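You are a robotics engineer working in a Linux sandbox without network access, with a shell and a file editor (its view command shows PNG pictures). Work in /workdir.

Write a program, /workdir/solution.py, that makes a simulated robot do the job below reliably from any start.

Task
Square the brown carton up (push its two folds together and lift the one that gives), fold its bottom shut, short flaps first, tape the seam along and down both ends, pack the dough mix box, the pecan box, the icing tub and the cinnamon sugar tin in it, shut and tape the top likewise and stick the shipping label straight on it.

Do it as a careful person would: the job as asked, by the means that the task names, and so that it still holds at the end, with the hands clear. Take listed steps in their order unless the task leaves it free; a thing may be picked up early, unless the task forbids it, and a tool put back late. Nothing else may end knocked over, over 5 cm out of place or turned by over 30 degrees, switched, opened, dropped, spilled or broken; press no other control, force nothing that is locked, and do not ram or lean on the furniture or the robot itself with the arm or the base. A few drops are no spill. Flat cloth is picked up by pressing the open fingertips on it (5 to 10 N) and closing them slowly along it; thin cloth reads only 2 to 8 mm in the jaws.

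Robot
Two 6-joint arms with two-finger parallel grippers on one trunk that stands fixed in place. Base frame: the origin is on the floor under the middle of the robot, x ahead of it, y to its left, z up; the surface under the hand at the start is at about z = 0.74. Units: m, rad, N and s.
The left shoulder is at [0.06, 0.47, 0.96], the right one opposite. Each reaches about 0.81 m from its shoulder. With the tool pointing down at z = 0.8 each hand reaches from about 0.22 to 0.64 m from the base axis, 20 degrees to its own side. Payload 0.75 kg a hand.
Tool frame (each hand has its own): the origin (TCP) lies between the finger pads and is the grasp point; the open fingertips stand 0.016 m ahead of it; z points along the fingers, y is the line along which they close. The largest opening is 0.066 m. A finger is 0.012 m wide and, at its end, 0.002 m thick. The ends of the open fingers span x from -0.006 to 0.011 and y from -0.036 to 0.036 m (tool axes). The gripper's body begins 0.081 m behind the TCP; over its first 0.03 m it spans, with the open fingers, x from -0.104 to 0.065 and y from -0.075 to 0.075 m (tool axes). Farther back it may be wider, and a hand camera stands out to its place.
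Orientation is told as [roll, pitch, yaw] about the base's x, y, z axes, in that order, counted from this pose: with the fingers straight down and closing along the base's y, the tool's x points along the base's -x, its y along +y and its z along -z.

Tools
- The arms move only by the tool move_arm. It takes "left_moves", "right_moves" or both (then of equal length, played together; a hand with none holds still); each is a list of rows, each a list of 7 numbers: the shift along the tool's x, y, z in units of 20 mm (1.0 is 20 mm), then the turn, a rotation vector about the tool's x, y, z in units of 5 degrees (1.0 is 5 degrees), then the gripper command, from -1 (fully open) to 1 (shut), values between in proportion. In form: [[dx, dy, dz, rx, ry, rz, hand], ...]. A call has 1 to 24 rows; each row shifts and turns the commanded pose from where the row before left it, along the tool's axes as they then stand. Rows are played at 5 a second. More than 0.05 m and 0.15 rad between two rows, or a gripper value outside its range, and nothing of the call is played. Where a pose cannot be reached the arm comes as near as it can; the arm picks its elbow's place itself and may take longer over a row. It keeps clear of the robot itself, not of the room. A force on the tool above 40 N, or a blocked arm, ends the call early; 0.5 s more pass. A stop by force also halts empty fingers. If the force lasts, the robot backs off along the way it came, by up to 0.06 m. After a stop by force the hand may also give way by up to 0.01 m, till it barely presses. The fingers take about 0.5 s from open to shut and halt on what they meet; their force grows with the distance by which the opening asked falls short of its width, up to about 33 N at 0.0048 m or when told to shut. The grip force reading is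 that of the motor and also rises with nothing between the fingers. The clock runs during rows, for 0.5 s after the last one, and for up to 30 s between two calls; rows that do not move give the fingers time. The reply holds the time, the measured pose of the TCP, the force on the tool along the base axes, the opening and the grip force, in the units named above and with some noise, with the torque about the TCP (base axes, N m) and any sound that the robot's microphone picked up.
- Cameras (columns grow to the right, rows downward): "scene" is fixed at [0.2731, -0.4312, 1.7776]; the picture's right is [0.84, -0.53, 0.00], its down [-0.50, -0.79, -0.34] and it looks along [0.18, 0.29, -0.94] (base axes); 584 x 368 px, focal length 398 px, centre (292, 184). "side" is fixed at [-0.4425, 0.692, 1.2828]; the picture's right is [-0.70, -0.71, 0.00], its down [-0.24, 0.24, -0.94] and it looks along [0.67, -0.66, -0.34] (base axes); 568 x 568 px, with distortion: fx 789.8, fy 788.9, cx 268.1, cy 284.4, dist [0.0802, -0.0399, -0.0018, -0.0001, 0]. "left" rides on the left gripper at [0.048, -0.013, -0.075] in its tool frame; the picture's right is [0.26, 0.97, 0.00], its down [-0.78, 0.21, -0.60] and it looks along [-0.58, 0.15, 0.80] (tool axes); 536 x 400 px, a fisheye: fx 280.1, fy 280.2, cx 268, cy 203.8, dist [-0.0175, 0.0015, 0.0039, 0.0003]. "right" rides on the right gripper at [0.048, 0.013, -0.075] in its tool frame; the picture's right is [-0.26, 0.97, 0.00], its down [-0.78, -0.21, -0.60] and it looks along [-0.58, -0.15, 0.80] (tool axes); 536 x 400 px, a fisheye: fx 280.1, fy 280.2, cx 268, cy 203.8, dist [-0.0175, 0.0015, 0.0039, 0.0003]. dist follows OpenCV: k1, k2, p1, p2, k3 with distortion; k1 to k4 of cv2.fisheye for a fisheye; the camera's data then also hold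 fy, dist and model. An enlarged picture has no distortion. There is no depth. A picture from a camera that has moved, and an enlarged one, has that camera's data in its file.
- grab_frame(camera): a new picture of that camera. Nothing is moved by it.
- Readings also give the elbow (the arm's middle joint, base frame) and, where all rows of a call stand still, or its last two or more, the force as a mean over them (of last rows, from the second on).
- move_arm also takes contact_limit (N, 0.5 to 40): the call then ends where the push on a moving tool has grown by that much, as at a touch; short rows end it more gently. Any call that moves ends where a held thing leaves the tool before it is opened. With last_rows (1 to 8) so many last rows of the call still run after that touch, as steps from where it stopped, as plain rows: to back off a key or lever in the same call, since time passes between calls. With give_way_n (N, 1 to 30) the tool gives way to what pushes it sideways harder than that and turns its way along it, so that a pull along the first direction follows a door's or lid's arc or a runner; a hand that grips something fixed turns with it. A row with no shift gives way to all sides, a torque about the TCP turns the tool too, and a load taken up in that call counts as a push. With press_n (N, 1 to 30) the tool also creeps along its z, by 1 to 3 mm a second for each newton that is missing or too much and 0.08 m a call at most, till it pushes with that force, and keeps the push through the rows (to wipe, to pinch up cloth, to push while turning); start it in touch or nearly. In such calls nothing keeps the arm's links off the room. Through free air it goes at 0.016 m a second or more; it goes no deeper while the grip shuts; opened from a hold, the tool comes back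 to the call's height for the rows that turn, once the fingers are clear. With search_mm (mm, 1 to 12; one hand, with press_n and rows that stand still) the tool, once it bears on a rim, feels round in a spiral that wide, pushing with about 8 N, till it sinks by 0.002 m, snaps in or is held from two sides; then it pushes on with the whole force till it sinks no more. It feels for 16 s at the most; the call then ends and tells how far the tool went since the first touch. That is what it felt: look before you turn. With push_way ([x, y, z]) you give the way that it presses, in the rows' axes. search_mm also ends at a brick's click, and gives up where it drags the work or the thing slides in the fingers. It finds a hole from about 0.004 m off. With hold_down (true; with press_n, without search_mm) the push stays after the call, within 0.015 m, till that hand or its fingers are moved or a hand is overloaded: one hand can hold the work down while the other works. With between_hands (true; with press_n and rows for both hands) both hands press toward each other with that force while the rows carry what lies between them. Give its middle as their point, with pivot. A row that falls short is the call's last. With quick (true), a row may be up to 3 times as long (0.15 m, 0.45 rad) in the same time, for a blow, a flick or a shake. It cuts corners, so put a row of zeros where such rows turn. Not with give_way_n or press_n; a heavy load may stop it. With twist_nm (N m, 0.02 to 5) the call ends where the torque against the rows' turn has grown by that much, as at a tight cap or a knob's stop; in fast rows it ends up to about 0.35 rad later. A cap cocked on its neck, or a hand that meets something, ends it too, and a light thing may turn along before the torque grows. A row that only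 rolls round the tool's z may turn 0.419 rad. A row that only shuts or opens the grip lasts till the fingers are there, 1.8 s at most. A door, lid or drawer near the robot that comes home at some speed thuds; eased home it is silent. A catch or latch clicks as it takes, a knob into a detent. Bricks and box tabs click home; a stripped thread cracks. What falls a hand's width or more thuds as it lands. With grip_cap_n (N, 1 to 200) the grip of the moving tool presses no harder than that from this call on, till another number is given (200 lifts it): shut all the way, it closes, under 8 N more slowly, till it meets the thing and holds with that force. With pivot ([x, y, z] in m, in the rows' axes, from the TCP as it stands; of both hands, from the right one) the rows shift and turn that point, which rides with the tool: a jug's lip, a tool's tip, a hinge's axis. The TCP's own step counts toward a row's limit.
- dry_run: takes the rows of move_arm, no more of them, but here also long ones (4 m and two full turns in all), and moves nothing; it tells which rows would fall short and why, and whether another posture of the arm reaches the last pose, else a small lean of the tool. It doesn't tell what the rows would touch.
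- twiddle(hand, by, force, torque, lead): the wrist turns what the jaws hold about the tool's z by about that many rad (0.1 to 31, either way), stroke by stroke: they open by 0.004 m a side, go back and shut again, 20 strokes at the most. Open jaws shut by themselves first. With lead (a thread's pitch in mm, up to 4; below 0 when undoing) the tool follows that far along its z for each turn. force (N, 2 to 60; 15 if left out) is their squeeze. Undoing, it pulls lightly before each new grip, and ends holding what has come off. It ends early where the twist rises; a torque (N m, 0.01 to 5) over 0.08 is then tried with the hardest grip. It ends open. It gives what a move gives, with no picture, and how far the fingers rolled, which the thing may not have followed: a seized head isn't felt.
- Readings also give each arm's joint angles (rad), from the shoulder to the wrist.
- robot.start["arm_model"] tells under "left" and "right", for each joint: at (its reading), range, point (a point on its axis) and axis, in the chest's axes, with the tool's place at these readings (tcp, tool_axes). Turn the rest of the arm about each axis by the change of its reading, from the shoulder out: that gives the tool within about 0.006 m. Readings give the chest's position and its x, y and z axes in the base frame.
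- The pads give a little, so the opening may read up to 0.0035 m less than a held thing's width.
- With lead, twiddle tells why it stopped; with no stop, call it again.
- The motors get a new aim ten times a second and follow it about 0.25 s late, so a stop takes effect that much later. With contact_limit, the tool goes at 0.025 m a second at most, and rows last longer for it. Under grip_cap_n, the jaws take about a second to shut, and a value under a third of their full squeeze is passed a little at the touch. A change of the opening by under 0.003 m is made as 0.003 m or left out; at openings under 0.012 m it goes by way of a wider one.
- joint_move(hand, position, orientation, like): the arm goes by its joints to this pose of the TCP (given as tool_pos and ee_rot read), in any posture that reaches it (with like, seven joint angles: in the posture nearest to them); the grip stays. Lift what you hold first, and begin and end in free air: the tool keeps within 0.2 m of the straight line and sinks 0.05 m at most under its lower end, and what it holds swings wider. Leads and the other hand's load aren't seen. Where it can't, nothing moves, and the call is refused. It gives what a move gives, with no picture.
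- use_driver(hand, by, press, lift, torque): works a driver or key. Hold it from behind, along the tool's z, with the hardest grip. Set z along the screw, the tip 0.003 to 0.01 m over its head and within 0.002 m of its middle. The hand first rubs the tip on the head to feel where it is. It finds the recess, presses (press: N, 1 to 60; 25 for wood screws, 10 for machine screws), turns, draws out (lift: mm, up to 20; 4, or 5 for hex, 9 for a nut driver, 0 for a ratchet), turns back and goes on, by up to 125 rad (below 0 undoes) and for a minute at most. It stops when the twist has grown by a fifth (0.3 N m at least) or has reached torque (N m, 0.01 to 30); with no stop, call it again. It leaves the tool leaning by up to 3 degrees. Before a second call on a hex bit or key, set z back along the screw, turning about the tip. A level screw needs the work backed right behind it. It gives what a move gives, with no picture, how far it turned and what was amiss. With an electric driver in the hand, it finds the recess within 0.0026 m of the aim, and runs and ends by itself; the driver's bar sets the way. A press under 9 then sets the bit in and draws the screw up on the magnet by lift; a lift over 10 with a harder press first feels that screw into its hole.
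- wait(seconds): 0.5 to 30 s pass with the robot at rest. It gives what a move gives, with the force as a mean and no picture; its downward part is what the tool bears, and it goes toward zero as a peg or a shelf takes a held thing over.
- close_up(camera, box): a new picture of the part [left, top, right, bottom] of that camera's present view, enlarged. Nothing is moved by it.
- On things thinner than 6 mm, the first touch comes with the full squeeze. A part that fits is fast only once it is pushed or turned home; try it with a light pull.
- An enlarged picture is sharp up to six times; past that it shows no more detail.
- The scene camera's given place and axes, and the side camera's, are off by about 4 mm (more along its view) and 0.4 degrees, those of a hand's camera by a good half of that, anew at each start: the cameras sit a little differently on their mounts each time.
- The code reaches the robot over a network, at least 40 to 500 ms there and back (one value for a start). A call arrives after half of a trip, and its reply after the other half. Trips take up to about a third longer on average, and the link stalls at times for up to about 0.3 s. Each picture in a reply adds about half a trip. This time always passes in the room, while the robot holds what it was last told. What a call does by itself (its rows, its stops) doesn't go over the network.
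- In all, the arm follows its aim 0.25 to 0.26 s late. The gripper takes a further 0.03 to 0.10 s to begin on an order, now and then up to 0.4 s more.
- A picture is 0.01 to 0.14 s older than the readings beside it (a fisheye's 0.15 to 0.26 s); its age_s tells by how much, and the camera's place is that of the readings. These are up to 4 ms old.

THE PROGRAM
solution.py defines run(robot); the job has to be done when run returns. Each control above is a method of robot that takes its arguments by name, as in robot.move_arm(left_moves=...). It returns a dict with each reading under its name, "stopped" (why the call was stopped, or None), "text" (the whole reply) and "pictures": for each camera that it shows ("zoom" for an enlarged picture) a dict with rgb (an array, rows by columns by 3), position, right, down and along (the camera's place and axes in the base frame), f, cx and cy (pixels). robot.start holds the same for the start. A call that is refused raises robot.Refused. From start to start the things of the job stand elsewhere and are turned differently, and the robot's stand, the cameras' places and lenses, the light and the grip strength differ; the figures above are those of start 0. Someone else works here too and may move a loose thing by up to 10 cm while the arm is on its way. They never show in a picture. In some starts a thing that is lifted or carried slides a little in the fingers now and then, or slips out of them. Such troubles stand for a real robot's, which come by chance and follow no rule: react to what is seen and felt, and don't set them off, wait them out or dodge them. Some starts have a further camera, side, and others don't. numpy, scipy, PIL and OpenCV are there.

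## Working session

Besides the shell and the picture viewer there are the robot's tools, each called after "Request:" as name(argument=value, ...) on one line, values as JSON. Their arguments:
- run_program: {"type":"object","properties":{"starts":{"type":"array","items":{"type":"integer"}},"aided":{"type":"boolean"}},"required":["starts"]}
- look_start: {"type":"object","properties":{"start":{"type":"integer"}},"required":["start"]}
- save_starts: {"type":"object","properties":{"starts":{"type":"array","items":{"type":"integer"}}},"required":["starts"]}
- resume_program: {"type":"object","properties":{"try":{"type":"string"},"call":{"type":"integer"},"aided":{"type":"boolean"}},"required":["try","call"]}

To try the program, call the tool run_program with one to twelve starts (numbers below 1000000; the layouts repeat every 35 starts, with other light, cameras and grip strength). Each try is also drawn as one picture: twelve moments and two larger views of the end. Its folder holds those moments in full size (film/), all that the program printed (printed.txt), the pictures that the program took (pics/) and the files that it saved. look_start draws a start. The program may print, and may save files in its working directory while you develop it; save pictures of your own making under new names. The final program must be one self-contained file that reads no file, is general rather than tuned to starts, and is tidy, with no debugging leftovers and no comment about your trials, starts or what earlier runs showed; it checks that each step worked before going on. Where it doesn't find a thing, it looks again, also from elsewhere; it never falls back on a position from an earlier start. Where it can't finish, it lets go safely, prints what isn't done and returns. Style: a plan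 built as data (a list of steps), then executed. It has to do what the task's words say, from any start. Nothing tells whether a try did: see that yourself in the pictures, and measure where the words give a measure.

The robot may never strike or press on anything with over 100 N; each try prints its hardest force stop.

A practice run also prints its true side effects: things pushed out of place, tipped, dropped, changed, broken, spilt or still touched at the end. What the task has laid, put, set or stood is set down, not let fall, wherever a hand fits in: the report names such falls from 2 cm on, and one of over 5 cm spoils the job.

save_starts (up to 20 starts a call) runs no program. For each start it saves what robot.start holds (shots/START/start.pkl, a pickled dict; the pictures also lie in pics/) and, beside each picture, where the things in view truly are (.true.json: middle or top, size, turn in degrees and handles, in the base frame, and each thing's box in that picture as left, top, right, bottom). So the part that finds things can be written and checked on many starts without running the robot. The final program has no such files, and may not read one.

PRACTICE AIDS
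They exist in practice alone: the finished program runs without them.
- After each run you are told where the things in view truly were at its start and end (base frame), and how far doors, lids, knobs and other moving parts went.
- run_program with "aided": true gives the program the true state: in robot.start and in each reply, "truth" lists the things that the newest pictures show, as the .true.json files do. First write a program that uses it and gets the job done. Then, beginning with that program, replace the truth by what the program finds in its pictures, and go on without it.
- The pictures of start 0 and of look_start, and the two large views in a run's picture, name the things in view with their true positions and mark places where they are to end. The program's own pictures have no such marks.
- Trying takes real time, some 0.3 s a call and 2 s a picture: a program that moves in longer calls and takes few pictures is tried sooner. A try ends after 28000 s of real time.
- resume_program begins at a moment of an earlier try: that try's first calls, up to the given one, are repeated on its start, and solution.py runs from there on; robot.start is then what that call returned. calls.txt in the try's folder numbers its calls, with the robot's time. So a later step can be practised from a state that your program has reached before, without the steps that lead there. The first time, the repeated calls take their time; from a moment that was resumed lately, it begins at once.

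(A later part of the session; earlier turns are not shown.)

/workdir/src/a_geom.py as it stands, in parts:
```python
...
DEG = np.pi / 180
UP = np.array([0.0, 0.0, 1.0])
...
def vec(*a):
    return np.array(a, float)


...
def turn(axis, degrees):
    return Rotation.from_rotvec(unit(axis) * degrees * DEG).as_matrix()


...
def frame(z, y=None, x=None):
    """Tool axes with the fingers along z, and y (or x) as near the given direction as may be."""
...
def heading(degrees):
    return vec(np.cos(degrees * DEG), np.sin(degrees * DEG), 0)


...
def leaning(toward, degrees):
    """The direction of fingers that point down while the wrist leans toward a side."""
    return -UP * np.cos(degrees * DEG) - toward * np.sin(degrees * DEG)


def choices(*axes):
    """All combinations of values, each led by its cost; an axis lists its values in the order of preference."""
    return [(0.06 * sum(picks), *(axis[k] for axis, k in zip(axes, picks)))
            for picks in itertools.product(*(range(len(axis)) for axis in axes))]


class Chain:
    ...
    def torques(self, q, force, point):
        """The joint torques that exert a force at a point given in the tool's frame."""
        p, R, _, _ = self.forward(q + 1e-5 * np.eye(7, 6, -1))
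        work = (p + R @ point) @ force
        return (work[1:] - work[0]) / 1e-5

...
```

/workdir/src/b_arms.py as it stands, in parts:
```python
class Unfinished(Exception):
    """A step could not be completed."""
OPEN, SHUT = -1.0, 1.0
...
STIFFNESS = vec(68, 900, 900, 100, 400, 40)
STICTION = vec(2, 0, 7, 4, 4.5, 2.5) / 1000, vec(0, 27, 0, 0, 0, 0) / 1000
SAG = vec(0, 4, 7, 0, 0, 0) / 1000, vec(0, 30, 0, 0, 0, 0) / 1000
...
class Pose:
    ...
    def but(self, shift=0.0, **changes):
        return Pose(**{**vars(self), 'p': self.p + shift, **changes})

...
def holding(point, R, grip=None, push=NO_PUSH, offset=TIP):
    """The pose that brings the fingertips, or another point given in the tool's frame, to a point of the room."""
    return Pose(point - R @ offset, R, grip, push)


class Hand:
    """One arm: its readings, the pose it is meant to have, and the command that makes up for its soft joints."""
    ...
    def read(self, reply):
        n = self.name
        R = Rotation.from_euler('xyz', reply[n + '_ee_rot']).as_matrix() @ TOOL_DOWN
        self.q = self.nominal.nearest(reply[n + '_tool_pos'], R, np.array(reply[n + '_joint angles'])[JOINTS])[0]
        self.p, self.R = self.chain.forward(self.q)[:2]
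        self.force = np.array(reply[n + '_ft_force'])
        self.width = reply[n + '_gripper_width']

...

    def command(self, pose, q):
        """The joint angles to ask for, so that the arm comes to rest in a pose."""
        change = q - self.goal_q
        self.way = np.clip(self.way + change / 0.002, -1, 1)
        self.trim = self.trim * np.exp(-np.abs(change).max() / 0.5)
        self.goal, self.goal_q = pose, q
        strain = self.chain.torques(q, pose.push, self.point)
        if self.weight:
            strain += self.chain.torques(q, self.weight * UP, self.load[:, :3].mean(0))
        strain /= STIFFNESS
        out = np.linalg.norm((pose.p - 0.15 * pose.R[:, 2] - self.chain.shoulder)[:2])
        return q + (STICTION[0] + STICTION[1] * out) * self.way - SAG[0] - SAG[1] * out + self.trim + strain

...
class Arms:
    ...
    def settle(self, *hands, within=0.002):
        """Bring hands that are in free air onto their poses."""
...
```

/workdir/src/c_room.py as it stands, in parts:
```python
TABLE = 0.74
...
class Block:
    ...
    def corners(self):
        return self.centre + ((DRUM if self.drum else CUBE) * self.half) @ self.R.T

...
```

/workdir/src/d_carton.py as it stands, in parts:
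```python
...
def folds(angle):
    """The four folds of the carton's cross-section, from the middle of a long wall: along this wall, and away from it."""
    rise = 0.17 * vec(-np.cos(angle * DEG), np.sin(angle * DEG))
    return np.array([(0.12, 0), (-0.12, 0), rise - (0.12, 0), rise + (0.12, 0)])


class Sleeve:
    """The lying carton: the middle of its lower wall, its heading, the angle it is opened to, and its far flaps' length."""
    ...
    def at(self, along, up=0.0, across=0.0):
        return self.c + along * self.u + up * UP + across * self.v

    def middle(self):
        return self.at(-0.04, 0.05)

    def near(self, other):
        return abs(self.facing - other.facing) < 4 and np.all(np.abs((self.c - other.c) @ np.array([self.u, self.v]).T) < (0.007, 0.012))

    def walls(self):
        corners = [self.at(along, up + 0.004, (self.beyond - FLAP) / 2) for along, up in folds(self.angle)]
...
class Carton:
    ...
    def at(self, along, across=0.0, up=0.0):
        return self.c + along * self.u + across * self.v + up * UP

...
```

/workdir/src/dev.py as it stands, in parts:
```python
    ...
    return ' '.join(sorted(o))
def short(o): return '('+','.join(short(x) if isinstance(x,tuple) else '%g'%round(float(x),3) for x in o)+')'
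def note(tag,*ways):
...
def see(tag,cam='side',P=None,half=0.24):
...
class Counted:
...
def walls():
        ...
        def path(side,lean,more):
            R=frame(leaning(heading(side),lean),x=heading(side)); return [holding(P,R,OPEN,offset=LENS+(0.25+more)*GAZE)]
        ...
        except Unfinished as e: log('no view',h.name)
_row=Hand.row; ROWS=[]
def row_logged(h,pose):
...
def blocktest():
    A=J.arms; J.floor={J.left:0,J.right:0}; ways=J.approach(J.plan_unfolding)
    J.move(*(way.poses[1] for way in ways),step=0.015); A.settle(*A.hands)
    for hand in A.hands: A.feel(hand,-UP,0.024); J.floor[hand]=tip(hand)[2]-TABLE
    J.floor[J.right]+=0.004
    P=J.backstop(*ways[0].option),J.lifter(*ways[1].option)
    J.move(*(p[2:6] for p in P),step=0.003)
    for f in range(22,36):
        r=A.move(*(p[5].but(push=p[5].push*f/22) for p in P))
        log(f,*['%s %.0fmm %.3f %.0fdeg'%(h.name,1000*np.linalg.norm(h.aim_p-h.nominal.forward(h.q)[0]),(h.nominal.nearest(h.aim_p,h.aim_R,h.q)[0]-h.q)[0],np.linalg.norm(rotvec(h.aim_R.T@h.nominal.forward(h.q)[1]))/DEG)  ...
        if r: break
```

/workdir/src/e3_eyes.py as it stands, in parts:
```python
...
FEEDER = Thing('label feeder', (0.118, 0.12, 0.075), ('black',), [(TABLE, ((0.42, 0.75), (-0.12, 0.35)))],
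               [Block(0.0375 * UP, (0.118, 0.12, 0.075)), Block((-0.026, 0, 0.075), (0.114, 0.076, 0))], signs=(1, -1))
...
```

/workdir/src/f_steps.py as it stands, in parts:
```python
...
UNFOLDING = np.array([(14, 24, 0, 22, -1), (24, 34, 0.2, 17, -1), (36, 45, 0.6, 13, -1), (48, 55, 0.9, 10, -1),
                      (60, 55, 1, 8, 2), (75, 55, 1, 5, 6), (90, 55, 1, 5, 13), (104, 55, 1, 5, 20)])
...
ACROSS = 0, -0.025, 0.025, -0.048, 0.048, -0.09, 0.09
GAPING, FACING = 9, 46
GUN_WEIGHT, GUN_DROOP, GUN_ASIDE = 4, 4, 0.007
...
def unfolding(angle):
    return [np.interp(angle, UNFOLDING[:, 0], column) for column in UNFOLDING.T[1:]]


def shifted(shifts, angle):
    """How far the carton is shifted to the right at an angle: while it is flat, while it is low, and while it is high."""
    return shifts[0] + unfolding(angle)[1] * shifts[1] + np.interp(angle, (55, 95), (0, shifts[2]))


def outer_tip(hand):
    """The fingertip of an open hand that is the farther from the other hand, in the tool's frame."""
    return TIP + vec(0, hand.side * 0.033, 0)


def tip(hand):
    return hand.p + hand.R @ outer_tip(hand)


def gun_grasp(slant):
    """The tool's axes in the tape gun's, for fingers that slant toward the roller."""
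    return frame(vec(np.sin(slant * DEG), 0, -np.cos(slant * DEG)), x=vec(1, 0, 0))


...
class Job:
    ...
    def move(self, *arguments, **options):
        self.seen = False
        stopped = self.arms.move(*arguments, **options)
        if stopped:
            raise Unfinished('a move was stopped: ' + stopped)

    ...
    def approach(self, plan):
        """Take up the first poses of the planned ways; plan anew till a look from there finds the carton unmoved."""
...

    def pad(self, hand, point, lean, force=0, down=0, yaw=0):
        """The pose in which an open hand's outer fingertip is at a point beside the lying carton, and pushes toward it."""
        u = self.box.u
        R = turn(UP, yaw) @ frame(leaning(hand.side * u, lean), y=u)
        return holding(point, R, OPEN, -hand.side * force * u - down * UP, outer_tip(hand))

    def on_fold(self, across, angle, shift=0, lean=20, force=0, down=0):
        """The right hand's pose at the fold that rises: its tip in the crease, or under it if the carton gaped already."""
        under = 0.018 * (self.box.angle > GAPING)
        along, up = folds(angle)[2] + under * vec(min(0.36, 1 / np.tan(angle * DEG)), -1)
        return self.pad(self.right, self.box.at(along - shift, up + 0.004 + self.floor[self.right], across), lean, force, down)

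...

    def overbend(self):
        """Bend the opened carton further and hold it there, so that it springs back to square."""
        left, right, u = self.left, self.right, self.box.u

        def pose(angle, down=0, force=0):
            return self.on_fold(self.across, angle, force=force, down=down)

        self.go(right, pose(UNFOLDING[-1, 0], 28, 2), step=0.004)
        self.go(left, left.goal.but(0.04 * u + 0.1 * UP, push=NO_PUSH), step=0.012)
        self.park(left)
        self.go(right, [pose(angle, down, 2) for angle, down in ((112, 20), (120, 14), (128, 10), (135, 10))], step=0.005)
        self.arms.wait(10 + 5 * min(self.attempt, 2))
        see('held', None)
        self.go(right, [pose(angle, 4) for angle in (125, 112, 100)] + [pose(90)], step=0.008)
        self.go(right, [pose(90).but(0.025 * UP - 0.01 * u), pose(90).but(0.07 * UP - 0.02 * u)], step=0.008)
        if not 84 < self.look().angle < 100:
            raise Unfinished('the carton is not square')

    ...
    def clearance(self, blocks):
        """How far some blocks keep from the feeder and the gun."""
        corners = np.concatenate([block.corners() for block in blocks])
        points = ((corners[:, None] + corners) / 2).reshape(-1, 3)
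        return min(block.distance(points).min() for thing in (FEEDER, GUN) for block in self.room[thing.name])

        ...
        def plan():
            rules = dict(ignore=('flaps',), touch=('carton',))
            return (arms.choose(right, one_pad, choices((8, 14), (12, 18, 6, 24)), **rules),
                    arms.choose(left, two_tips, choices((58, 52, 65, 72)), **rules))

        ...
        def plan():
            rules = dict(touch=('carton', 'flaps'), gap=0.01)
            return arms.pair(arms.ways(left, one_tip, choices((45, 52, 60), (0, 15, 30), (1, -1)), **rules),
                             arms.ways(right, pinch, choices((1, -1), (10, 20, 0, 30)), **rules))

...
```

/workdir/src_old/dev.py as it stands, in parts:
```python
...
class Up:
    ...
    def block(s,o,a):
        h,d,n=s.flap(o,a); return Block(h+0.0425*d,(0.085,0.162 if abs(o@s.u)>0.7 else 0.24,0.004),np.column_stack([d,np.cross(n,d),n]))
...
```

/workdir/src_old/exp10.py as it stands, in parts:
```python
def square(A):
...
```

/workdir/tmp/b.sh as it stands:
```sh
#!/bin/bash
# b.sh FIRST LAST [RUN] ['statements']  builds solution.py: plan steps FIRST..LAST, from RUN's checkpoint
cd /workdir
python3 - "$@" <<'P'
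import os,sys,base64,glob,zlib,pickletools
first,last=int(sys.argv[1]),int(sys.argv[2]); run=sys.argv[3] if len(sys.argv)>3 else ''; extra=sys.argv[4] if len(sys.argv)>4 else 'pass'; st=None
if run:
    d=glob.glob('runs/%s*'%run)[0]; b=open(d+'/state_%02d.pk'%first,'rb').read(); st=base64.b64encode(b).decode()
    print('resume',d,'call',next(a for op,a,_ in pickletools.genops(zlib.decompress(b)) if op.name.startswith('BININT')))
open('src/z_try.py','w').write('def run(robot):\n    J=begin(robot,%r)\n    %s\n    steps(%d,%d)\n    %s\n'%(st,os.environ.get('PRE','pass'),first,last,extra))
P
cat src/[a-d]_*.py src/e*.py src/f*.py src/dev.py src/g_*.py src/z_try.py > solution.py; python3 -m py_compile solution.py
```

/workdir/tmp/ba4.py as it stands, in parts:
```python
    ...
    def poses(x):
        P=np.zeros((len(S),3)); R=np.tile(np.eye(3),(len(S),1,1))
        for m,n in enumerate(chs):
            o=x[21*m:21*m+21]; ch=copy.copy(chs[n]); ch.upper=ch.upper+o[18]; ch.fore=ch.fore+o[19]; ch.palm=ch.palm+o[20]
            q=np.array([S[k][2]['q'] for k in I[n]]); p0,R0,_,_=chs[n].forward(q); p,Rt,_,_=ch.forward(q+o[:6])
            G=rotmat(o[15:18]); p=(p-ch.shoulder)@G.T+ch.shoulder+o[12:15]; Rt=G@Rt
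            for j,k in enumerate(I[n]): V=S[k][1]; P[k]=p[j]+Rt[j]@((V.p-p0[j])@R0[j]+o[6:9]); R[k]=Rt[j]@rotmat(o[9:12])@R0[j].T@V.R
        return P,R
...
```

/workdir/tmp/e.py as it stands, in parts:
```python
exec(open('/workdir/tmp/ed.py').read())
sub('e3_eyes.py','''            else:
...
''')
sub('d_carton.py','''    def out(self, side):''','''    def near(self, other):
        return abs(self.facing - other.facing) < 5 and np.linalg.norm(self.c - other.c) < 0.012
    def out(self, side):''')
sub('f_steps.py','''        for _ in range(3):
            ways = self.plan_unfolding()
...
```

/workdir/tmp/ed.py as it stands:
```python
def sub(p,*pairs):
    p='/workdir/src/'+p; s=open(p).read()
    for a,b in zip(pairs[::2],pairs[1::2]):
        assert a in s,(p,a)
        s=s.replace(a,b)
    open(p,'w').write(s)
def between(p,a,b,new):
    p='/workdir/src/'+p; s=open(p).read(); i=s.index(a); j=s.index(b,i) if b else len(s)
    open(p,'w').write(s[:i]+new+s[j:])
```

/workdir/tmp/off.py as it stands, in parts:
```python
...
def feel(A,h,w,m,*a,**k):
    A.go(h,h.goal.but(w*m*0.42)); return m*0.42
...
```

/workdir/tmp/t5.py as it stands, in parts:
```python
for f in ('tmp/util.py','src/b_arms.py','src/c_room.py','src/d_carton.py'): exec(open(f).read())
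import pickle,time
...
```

Request:
resume_program(try="113_start105", call=175)

```text
start 105: the program ran to its end; ended at 286 s after 50 calls; force stops 0; side effects: kit carton front bottom is still touched; kit mix is still touched; kit pecans is still touched; kit icing is still touched; kit sugar is still touched; picture: runs/116_start105/film.png
truly, at the start (base frame, m): brown carton middle [0.46, -0.235, 0.742], turned -90.0 degrees; dough mix box middle [0.326, 0.091, 0.779], turned 71.0 degrees; brown carton inside top [0.41, -0.235, 0.828], turned -90.0 degrees; pecan box middle [0.447, 0.145, 0.771], turned 71.0 degrees; icing tub middle [0.4, 0.035, 0.774], turned 68.0 degrees; cinnamon sugar tin middle [0.369, 0.198, 0.78], turned 68.0 degrees; shipping label middle [0.564, 0.01, 0.815], turned -90.0 degrees; packing board middle [0.385, 0.114, 0.742], turned 68.0 degrees; label feeder middle [0.59, 0.01, 0.777], turned -90.0 degrees; brown carton left bottom flap middle [0.365, -0.2, 0.749], turned to 0.0 degrees (shut 90.0, open 0.0); brown carton front bottom flap middle [0.361, -0.235, 0.742], turned to 0.0 degrees (shut 90.0, open 0.0); brown carton left wall middle [0.46, -0.2, 0.749], turned to 2.0 degrees (shut 90.0, open 0.0); brown carton back bottom flap middle [0.361, -0.405, 0.752], turned to 0.0 degrees (shut 90.0, open 0.0); brown carton back wall middle [0.46, -0.405, 0.752], turned to 178.0 degrees (shut 90.0, open 0.0); brown carton right bottom flap middle [0.365, -0.44, 0.745], turned to -0.0 degrees (shut 90.0, open 0.0); brown carton left top flap middle [0.555, -0.2, 0.749], turned to 0.0 degrees (shut 90.0, open 0.0)
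truly, at the end (base frame, m): brown carton middle [0.437, -0.262, 0.742], turned -76.0 degrees; dough mix box middle [0.094, -0.059, 0.867], turned 60.0 degrees; brown carton inside top [0.389, -0.273, 0.828], turned -76.0 degrees; pecan box middle [-0.035, 0.06, 0.859], turned 0.0 degrees; icing tub middle [0.095, 0.06, 0.862], turned 8.0 degrees; cinnamon sugar tin middle [-0.037, -0.059, 0.868], turned 7.0 degrees; shipping label middle [0.564, 0.01, 0.815], turned -90.0 degrees; brown carton back bottom flap middle [0.381, -0.45, 0.752], turned to 0.0 degrees (shut 90.0, open 0.0); brown carton right bottom flap middle [0.393, -0.483, 0.745], turned to -0.0 degrees (shut 90.0, open 0.0); brown carton back wall middle [0.477, -0.427, 0.752], turned to 178.0 degrees (shut 90.0, open 0.0); brown carton left bottom flap middle [0.336, -0.25, 0.749], turned to 0.0 degrees (shut 90.0, open 0.0); brown carton front bottom flap middle [0.341, -0.285, 0.742], turned to 0.0 degrees (shut 90.0, open 0.0); brown carton left wall middle [0.429, -0.228, 0.749], turned to 2.0 degrees (shut 90.0, open 0.0); brown carton back top flap middle [0.573, -0.404, 0.752], turned to 0.0 degrees (shut 90.0, open 0.0); brown carton left top flap middle [0.521, -0.205, 0.749], turned to 0.0 degrees (shut 90.0, open 0.0); brown carton front top flap middle [0.533, -0.238, 0.742], turned to 0.0 degrees (shut 90.0, open 0.0)
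truly, parts that move: brown carton left bottom flap turns from 90 (shut) to 0 (open) degrees: 0 at the start, 0 to 0 on the way, 0 at the end; brown carton front bottom flap turns from 90 (shut) to 0 (open) degrees: 0 at the start, 0 to 0 on the way, 0 at the end; brown carton left wall turns from 90 (shut) to 0 (open) degrees: 2 at the start, 2 to 2 on the way, 2 at the end; brown carton back bottom flap turns from 90 (shut) to 0 (open) degrees: 0 at the start, 0 to 0 on the way, 0 at the end; brown carton back wall turns from 90 (shut) to 0 (open) degrees: 178 at the start, 178 to 178 on the way, 178 at the end; brown carton right bottom flap turns from 90 (shut) to 0 (open) degrees: -0 at the start, -0 to -0 on the way, -0 at the end; brown carton left top flap turns from 90 (shut) to 0 (open) degrees: 0 at the start, 0 to 0 on the way, 0 at the end; brown carton front top flap turns from 90 (shut) to 0 (open) degrees: 0 at the start, 0 to 0 on the way, 0 at the end
```

```bash
cd /workdir; tail -14 runs/116*/log.txt | cut -c1-170
```

```text
22 left 15mm -0.002 2deg right 9mm 0.004 1deg None
23 left 14mm 0.002 2deg right 10mm 0.004 1deg None
24 left 15mm 0.006 2deg right 10mm 0.002 1deg None
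25 left 14mm 0.001 1deg right 10mm 0.003 1deg None
26 left 15mm 0.006 1deg right 10mm 0.001 1deg None
27 left 16mm 0.004 1deg right 10mm 0.001 1deg None
28 left 16mm 0.003 2deg right 10mm 0.003 1deg None
29 left 16mm 0.001 1deg right 10mm 0.001 1deg None
30 left 17mm 0.003 2deg right 9mm 0.001 1deg None
31 left 17mm -0.001 2deg right 9mm 0.004 1deg None
32 left 18mm 0.002 1deg right 9mm 0.002 1deg None
33 left 18mm 0.002 1deg right 9mm 0.004 1deg None
34 left 18mm 0.004 1deg right 9mm 0.002 1deg None
35 left 19mm 0.000 1deg right 8mm 0.003 1deg None
```

```bash
cd /workdir; sed -i 's/    J.floor\[J.right\]+=0.004/    J.floor[J.right]-=0.001/; s/    J.move(\*(p\[2:6\] for p in P),step=0.003)/    J.move(*(p[2] for p in P),step=0.005); A.settle(J.right,within=0.001); J.move(*(p[3:6] for p in P),step=0.003)/' src/dev.py; tmp/b.sh 5 4 113_start105 'blocktest()'
```

```text
resume runs/113_start105 call 175
```

Request:
resume_program(try="113_start105", call=175)

```text
start 105: the program ran to its end; ended at 284 s after 49 calls; force stops 0; side effects: kit carton is still touched; kit carton right is still touched; kit carton front bottom is still touched; kit mix is still touched; kit pecans is still touched; kit icing is still touched; picture: runs/117_start105/film.png
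truly, at the start (base frame, m): brown carton middle [0.46, -0.235, 0.742], turned -90.0 degrees; dough mix box middle [0.326, 0.091, 0.779], turned 71.0 degrees; brown carton inside top [0.41, -0.235, 0.828], turned -90.0 degrees; pecan box middle [0.447, 0.145, 0.771], turned 71.0 degrees; icing tub middle [0.4, 0.035, 0.774], turned 68.0 degrees; cinnamon sugar tin middle [0.369, 0.198, 0.78], turned 68.0 degrees; shipping label middle [0.564, 0.01, 0.815], turned -90.0 degrees; packing board middle [0.385, 0.114, 0.742], turned 68.0 degrees; label feeder middle [0.59, 0.01, 0.777], turned -90.0 degrees; brown carton left bottom flap middle [0.365, -0.2, 0.749], turned to 0.0 degrees (shut 90.0, open 0.0); brown carton front bottom flap middle [0.361, -0.235, 0.742], turned to 0.0 degrees (shut 90.0, open 0.0); brown carton left wall middle [0.46, -0.2, 0.749], turned to 2.0 degrees (shut 90.0, open 0.0); brown carton back bottom flap middle [0.361, -0.405, 0.752], turned to 0.0 degrees (shut 90.0, open 0.0); brown carton back wall middle [0.46, -0.405, 0.752], turned to 178.0 degrees (shut 90.0, open 0.0); brown carton right bottom flap middle [0.365, -0.44, 0.745], turned to -0.0 degrees (shut 90.0, open 0.0); brown carton left top flap middle [0.555, -0.2, 0.749], turned to 0.0 degrees (shut 90.0, open 0.0)
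truly, at the end (base frame, m): brown carton middle [0.469, -0.236, 0.742], turned -91.0 degrees; dough mix box middle [0.094, -0.059, 0.867], turned 60.0 degrees; brown carton inside top [0.419, -0.235, 0.829], turned -91.0 degrees; pecan box middle [-0.035, 0.06, 0.859], turned 0.0 degrees; icing tub middle [0.095, 0.06, 0.862], turned 8.0 degrees; cinnamon sugar tin middle [-0.037, -0.059, 0.868], turned 7.0 degrees; shipping label middle [0.564, 0.01, 0.815], turned -90.0 degrees; brown carton right bottom flap middle [0.371, -0.439, 0.746], turned to -0.0 degrees (shut 90.0, open 0.0); brown carton left bottom flap middle [0.375, -0.199, 0.749], turned to 0.0 degrees (shut 90.0, open 0.0); brown carton left wall middle [0.47, -0.201, 0.749], turned to 2.6 degrees (shut 90.0, open 0.0); brown carton back wall middle [0.466, -0.406, 0.753], turned to 177.4 degrees (shut 90.0, open 0.0); brown carton back bottom flap middle [0.367, -0.404, 0.753], turned to 0.0 degrees (shut 90.0, open 0.0); brown carton front bottom flap middle [0.37, -0.234, 0.742], turned to 0.0 degrees (shut 90.0, open 0.0); brown carton left top flap middle [0.565, -0.202, 0.749], turned to 0.0 degrees (shut 90.0, open 0.0); brown carton back top flap middle [0.565, -0.407, 0.753], turned to 0.0 degrees (shut 90.0, open 0.0); red tape gun middle [0.48, -0.66, 0.769], turned 10.0 degrees
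truly, parts that move: brown carton left bottom flap turns from 90 (shut) to 0 (open) degrees: 0 at the start, 0 to 0 on the way, 0 at the end; brown carton front bottom flap turns from 90 (shut) to 0 (open) degrees: 0 at the start, 0 to 0 on the way, 0 at the end; brown carton left wall turns from 90 (shut) to 0 (open) degrees: 2 at the start, 2 to 2.6 on the way, 2.6 at the end; brown carton back bottom flap turns from 90 (shut) to 0 (open) degrees: 0 at the start, 0 to 0 on the way, 0 at the end; brown carton back wall turns from 90 (shut) to 0 (open) degrees: 178 at the start, 177.4 to 178 on the way, 177.4 at the end; brown carton right bottom flap turns from 90 (shut) to 0 (open) degrees: -0 at the start, -0 to -0 on the way, -0 at the end; brown carton left top flap turns from 90 (shut) to 0 (open) degrees: 0 at the start, 0 to 0 on the way, 0 at the end; brown carton back top flap turns from 90 (shut) to 0 (open) degrees: 0 at the start, 0 to 0 on the way, 0 at the end
```

```bash
cd /workdir; tail -14 runs/117*/log.txt | cut -c1-170
```

```text
   Sleeve [ 0.455 -0.235 -0.24   1.   ] [0.97 0.02 0.18] | 
approach l (-0.048,(0,0,0.019),45,15) m1.06 | r (-0.048,(0,0,0.019),20) m1.98
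   Sleeve [ 0.455 -0.234 -0.24   1.   ] [0.96 0.02 0.08] | 
22 left 77mm 0.108 5deg right 44mm 0.107 5deg None
23 left 81mm 0.113 6deg right 46mm 0.113 5deg None
24 left 85mm 0.118 6deg right 48mm 0.118 6deg None
25 left 88mm 0.123 6deg right 50mm 0.123 6deg None
26 left 92mm 0.129 6deg right 52mm 0.127 6deg None
27 left 0mm -0.000 0deg right 0mm 0.000 0deg stopped in row 1 (left hand): the arm was blocked (hand on something outside); the commanded pose is now the measured one
```

```bash
cd /workdir
python3 - <<'E'
exec(open('/workdir/tmp/ed.py').read())
F='f_steps.py'
s=open('src/dev.py').read(); s=s[:s.index('_row=Hand.row')]; open('src/dev.py','w').write(s)
sub('b_arms.py','''        strain = self.chain.torques(q, pose.push, self.point)
''','''        strain = self.chain.torques(q, pose.push / max(1, self.give(pose.p, pose.push) / MOST_GIVE), self.point)
''','''    def command(self, pose, q):''','''    def give(self, point, force):
        """How far beyond a point the soft first joint has to be sent, to exert a force there."""
        arm = (point - self.chain.shoulder) * (1, 1, 0)
        return np.linalg.norm(arm) * abs(np.cross(arm, force)[2]) / STIFFNESS[0]

    def command(self, pose, q):''',"STICTION = vec","MOST_GIVE = 0.075\nSTICTION = vec")
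sub('d_carton.py','''    def middle(self):
        return self.at(-0.04, 0.05)
''','''    def middle(self):
        return self.at(-0.04, 0.05)

    def moved(self, shift, turned=0, pivot=0):
        """The carton turned about a place along its lower wall, and shifted to the right."""
        return Sleeve(self.at(pivot) - (pivot + shift) * heading(self.facing + turned + 90), self.facing + turned, self.angle, self.beyond)
''')
between(F,'    def pad(self, hand','    def overbend(self):','''    def on_fold(self, sleeve, across, angle, lean=20, force=0, down=0):
        """The right hand's pose at the fold that rises: its tip in the crease, or under it if the carton gaped already."""
        under = 0.018 * (sleeve.angle > GAPING)
        along, up = folds(angle)[2] + under * vec(min(0.36, 1 / np.tan(angle * DEG)), -1)
        return pad(self.right, sleeve, sleeve.at(along, up + 0.004 + self.floor[self.right], across), lean, force, down)

    def backstop(self, across, sleeve, shifts, first, yaw):
        """The left hand's way: down beside the left fold, and along with it while it leans away from the rising wall."""
        def pose(sleeve, angle, up=0, force=0):
            lean = max(first, unfolding(angle)[0] * (angle > GAPING))
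            inward, rise = 0.066 * heading(lean)[:2] * (np.cos(yaw * DEG), 1)
            held_off = max(0, inward - (rise - 0.002) / np.tan(angle * DEG) + 0.004 / np.sin(angle * DEG)) * (angle > GAPING)
            return pad(self.left, sleeve, sleeve.at(0.12 + held_off, up + self.floor[self.left], across), lean, force, 0, yaw)

        now, u = max(2, sleeve.angle), self.box.u
        return ([pose(self.box, now, up).but(out * u) for out, up in ((0.012, 0.09), (0.012, 0.01), (0.008, 0))]
                + [pose(self.box, now, force=4), pose(sleeve, now, -0.001, 4), pose(sleeve, now, -0.001, unfolding(now)[2])]
                + [pose(shifted(sleeve, shifts, g), g, np.interp(g, (14, 24, 48, 60), (0, 0.0035, 0.0035, 0.006)), force)
                   for g, _, _, force, _ in UNFOLDING if g > now])

    def lifter(self, across, sleeve, shifts, first):
        """The right hand's way: down beside the right fold, and up along its arc."""
        def pose(sleeve, force=0):
            return self.on_fold(sleeve, across, now, first if now <= GAPING else 20, force)

        now = sleeve.angle if sleeve.angle > GAPING else (1, 1.7, 0.4)[self.attempt % 3]
        return ([pose(self.box).but(up * UP - out * self.box.u) for out, up in ((0.012, 0.08), (0.012, 0.004), (0.009, 0))]
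                + [pose(self.box, 4), pose(sleeve, 4), pose(sleeve, unfolding(now)[2])]
                + [self.on_fold(shifted(sleeve, shifts, g), across, g, first if g < 20 else 20, force, down)
                   for g, _, _, force, down in UNFOLDING if g > now])

    def placings(self):
        """Where the flat carton may be slid and turned to before it is opened, and where its folds are pushed, with their costs."""
        found = []
        for (cost, across, early, turned), pivot in itertools.product(choices(ACROSS, (0, 0.015, 0.03), TURNS), (-0.085, -0.29, 0.12)):
            sleeve = self.box.moved(early + 0.12 * abs(turned) * DEG, turned, pivot)
            tips = sleeve.at(0.12, 0, across), sleeve.at(-0.29, 0, across)
            give = max(hand.give(point, UNFOLDING[0, 3] * sleeve.u) for hand, point in zip(self.arms.hands, tips))
            if (turned or pivot == -0.085) and min(point[0] for point in tips) > self.eyes.edge + 0.02 and (
                    not turned or self.clearance(sleeve.walls()) > 0.005):
                found.append((cost + 4 * early + 0.5 * (abs(across) > 0.05) + 40 * max(0, give - MOST_GIVE), across, sleeve))
        return found

    def plan_unfolding(self):
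        """The best ways for both hands, with the carton shifted clear of the feeder as it opens."""
        arms, found, rules = self.arms, [], dict(ignore=('carton', 'table'), gap=0.01)
        feeder = np.concatenate([block.corners() for block in self.room[FEEDER.name]])
        plans = itertools.product(self.placings(), choices((0, 0.03, 0.06, 0.09), (0, 0.04)))
        for cost, across, sleeve, middle, more in sorted(((a[0] + b[0] + 4 * b[1], *a[1:], *b[1:]) for a, b in plans), key=lambda plan: plan[0]):
            if found and max(entry[0] for entry in found) > 3.7 - cost:
                break
            needed = max([0, sleeve.c[1] + 0.08] + [0.13 + p[2] - p @ sleeve.u for p in feeder - sleeve.c if abs(p @ sleeve.v) < 0.15])
            shared = across, sleeve, (middle, max(0, needed - middle) + more)
            rights = arms.ways(self.right, self.lifter, [(c, *shared, lean) for c, lean in choices((20, 12, 5))], **rules)
            options = [(c, *shared, *own) for c, *own in choices((24, 16, 34, 8, 45, 55), (0, 15, 30, 45))]
            lefts = rights and arms.ways(self.left, self.backstop, options, **rules)
            if lefts:
                found.append((lefts[0].merit + rights[0].merit - cost, lefts[0], rights[0]))
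        if not found:
            raise Unfinished('there is no room for the hands at the folds')
        return max(found, key=lambda entry: entry[0])[1:]

    def unfold(self):
        """Push the two outer folds together, and lift the one that gives till the carton is past square."""
        arms, left, right = self.arms, self.left, self.right
        self.floor = {left: 0, right: 0}
        ways = self.approach(self.plan_unfolding)
        flat = self.box.angle <= GAPING
        self.move(*(way.poses[1] for way in ways), step=0.015)
        arms.settle(left, right)
        for hand in arms.hands[:1 + flat]:
            if arms.feel(hand, -UP, 0.024) is None or tip(hand)[2] > TABLE + 0.008:
                raise Unfinished('the table is not felt beside the carton')
            self.floor[hand] = tip(hand)[2] - TABLE
        paths = self.backstop(*ways[0].option), self.lifter(*ways[1].option)
        self.move(*(path[2] for path in paths), step=0.005)
        arms.settle(right, within=0.001)
        self.move(*(path[3:6] for path in paths), step=0.003)
        self.across, self.box = ways[0].option[:2]
        span = np.linalg.norm(tip(left) - tip(right))
        see('pushed', 'scene', self.box.middle(), 0.3)
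        for k in range(6, len(paths[0])):
            self.move(*(path[k] for path in paths), step=0.004 if k < 9 else 0.006, spin=1.5)
            if k in (7, 10): see('k%d %.4f' % (k, np.linalg.norm(tip(left) - tip(right)) - span), None)
            if flat and k == 7 and np.linalg.norm(tip(left) - tip(right)) > span - 0.004:
                self.move(*([path[6], path[5], path[4]] for path in paths), step=0.005)
                raise Unfinished('the fold does not give')
        self.box = self.box.moved((self.on_fold(self.box, self.across, UNFOLDING[-1, 0]).p - right.p) @ self.box.u)
        self.room['carton'] = Sleeve(self.box.c, self.box.facing, UNFOLDING[-1, 0]).walls()

''')
sub(F,"self.on_fold(self.across, angle, force=force, down=down)","self.on_fold(self.box, self.across, angle, force=force, down=down)",
"GAPING, FACING","TURNS = 0, 8, -8, 16, -16, 24\nGAPING, FACING",
'''def shifted(shifts, angle):
    """How far the carton is shifted to the right at an angle: while it is flat, while it is low, and while it is high."""
    return shifts[0] + unfolding(angle)[1] * shifts[1] + np.interp(angle, (55, 95), (0, shifts[2]))
''','''def shifted(sleeve, shifts, angle):
    """Where the carton is at an angle, if it is shifted to the right once while it is low and once while it is high."""
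    return sleeve.moved(unfolding(angle)[1] * shifts[0] + np.interp(angle, (55, 95), (0, shifts[1])))
''','''def gun_grasp(slant):''','''def pad(hand, sleeve, point, lean, force=0, down=0, yaw=0):
    """The pose in which an open hand's outer fingertip is at a point beside the lying carton, and pushes toward it."""
    R = turn(UP, yaw) @ frame(leaning(hand.side * sleeve.u, lean), y=sleeve.u)
    return holding(point, R, OPEN, -hand.side * force * sleeve.u - down * UP, outer_tip(hand))


def gun_grasp(slant):''')
sub('dev.py',"short(x) if isinstance(x,tuple) else","short(x) if isinstance(x,tuple) else 'S%.0f,%.0f,%.0f'%(*(x.c-J.box.c)[:2]*1000,x.facing-J.box.facing) if isinstance(x,Sleeve) else")
E
tmp/b.sh 0 22; W=250 python3 tmp/off.py 'J.floor={J.left:0,J.right:0}; w=J.plan_unfolding(); OUT.append("psi%.0f "%J.box.facing+short(w[0].option)+" %g "%w[1].option[-1]+" ".join("%.0fmm m%.1f"%(1000*x.hand.give(x.poses[5].p,x.poses[5].push),x.merit) for x in w))' | sed 's/|9000//'
```

```text
0 psi0 (-0.048,S0,0,0,(0,0.02),55,15) 20 80mm m1.1 41mm m2.0   18s
1 psi-2 (0,S-39,-18,8,(0,0.038),24,0) 20 41mm m1.7 31mm m2.0   1s
2 psi0 (-0.048,S0,0,0,(0,0.02),34,15) 20 77mm m1.5 41mm m2.0   4s
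3 psi1 (-0.048,S0,0,0,(0,0.007),24,15) 20 65mm m1.7 44mm m2.0   1s
4 psi-1 (0,S0,0,0,(0,0.068),24,15) 20 69mm m1.9 51mm m2.0   0s
5 psi-12 (-0.048,S-41,-11,8,(0,0),45,15) 20 80mm m1.5 37mm m2.0   2s
6 psi0 (0,S-38,-19,8,(0,0.026),24,0) 20 41mm m1.9 46mm m2.0   0s
7 psi-11 (-0.09,S-41,-12,8,(0,0),55,15) 20 72mm m1.6 32mm m2.0   8s
8 psi-14 (-0.09,S-42,-10,8,(0,0),55,15) 20 70mm m1.6 20mm m2.0   7s
9 psi5 (-0.025,S0,0,0,(0,0),45,0) 20 69mm m1.7 56mm m2.0   0s
10 psi-36 (-0.09,S6,-24,8,(0,0.003),45,45) 5 129mm m0.6 10mm m0.1   43s
11 psi0 (0,S-38,-19,8,(0,0.018),24,0) 20 45mm m1.7 41mm m2.0   0s
12 psi-15 (-0.09,S-14,-14,8,(0,0.04),24,15) 20 76mm m1.7 22mm m2.0   13s
13 psi13 (-0.048,S-15,-19,-8,(0,0),34,0) 5 54mm m1.9 39mm m1.2   4s
14 psi17 (-0.025,S0,0,0,(0,0),45,30) 5 17mm m1.3 42mm m1.9   9s
15 psi0 (0,S-38,-19,8,(0,0.018),45,0) 20 45mm m1.5 40mm m2.0   2s
16 psi9 (0,S0,0,0,(0,0.006),24,0) 20 53mm m2.0 61mm m2.0   0s
17 psi0 (0,S-38,-19,8,(0,0.018),24,0) 20 54mm m1.9 56mm m2.0   0s
18 psi-5 (-0.09,S0,0,0,(0,0),55,15) 20 82mm m1.2 26mm m2.0   26s
19 psi-7 (-0.025,S-40,-15,8,(0,0),55,15) 20 72mm m1.3 44mm m2.0   4s
20 psi5 (-0.09,S0,0,0,(0,0.037),24,0) 12 46mm m1.8 31mm m1.9   3s
21 psi11 (0,S0,0,0,(0,0.02),45,0) 12 35mm m1.7 50mm m1.9   0s
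22 psi22 (0,S0,0,0,(0,0),55,30) 20 18mm m1.2 65mm m2.0   11s
23 psi-25 (-0.09,S-43,-2,8,(0,0),34,15) 20 82mm m1.8 10mm m1.3   17s
24 psi-2 (0,S-10,-17,8,(0,0.069),24,0) 20 43mm m2.0 45mm m2.0   0s
25 psi-13 (-0.048,S-41,-10,8,(0,0.003),34,0) 20 60mm m1.9 18mm m2.0   1s
26 psi-8 (-0.048,S-40,-14,8,(0,0.04),34,0) 20 61mm m1.9 35mm m2.0   1s
27 psi0 (0,S-38,-19,8,(0,0.026),34,0) 20 64mm m1.9 73mm m2.0   0s
28 psi-10 (-0.048,S-41,-13,8,(0,0),45,0) 20 61mm m1.6 25mm m2.0   2s
29 psi-6 (-0.048,S-11,-16,8,(0,0),34,15) 20 73mm m1.3 44mm m2.0   7s
30 psi19 (-0.025,S0,0,0,(0,0),45,0) 20 41mm m1.2 80mm m2.0   9s
31 psi22 (0,S0,0,0,(0,0.06),45,0) 5 34mm m0.9 87mm m1.9   7s
32 psi5 (0,S0,0,0,(0,0),34,0) 20 50mm m1.8 34mm m2.0   0s
33 psi1 (0,S-38,-20,8,(0,0.029),45,0) 20 51mm m1.7 52mm m2.0   0s
34 psi5 (-0.048,S0,0,0,(0,0),55,0) 20 65mm m1.2 46mm m2.0   15s
```

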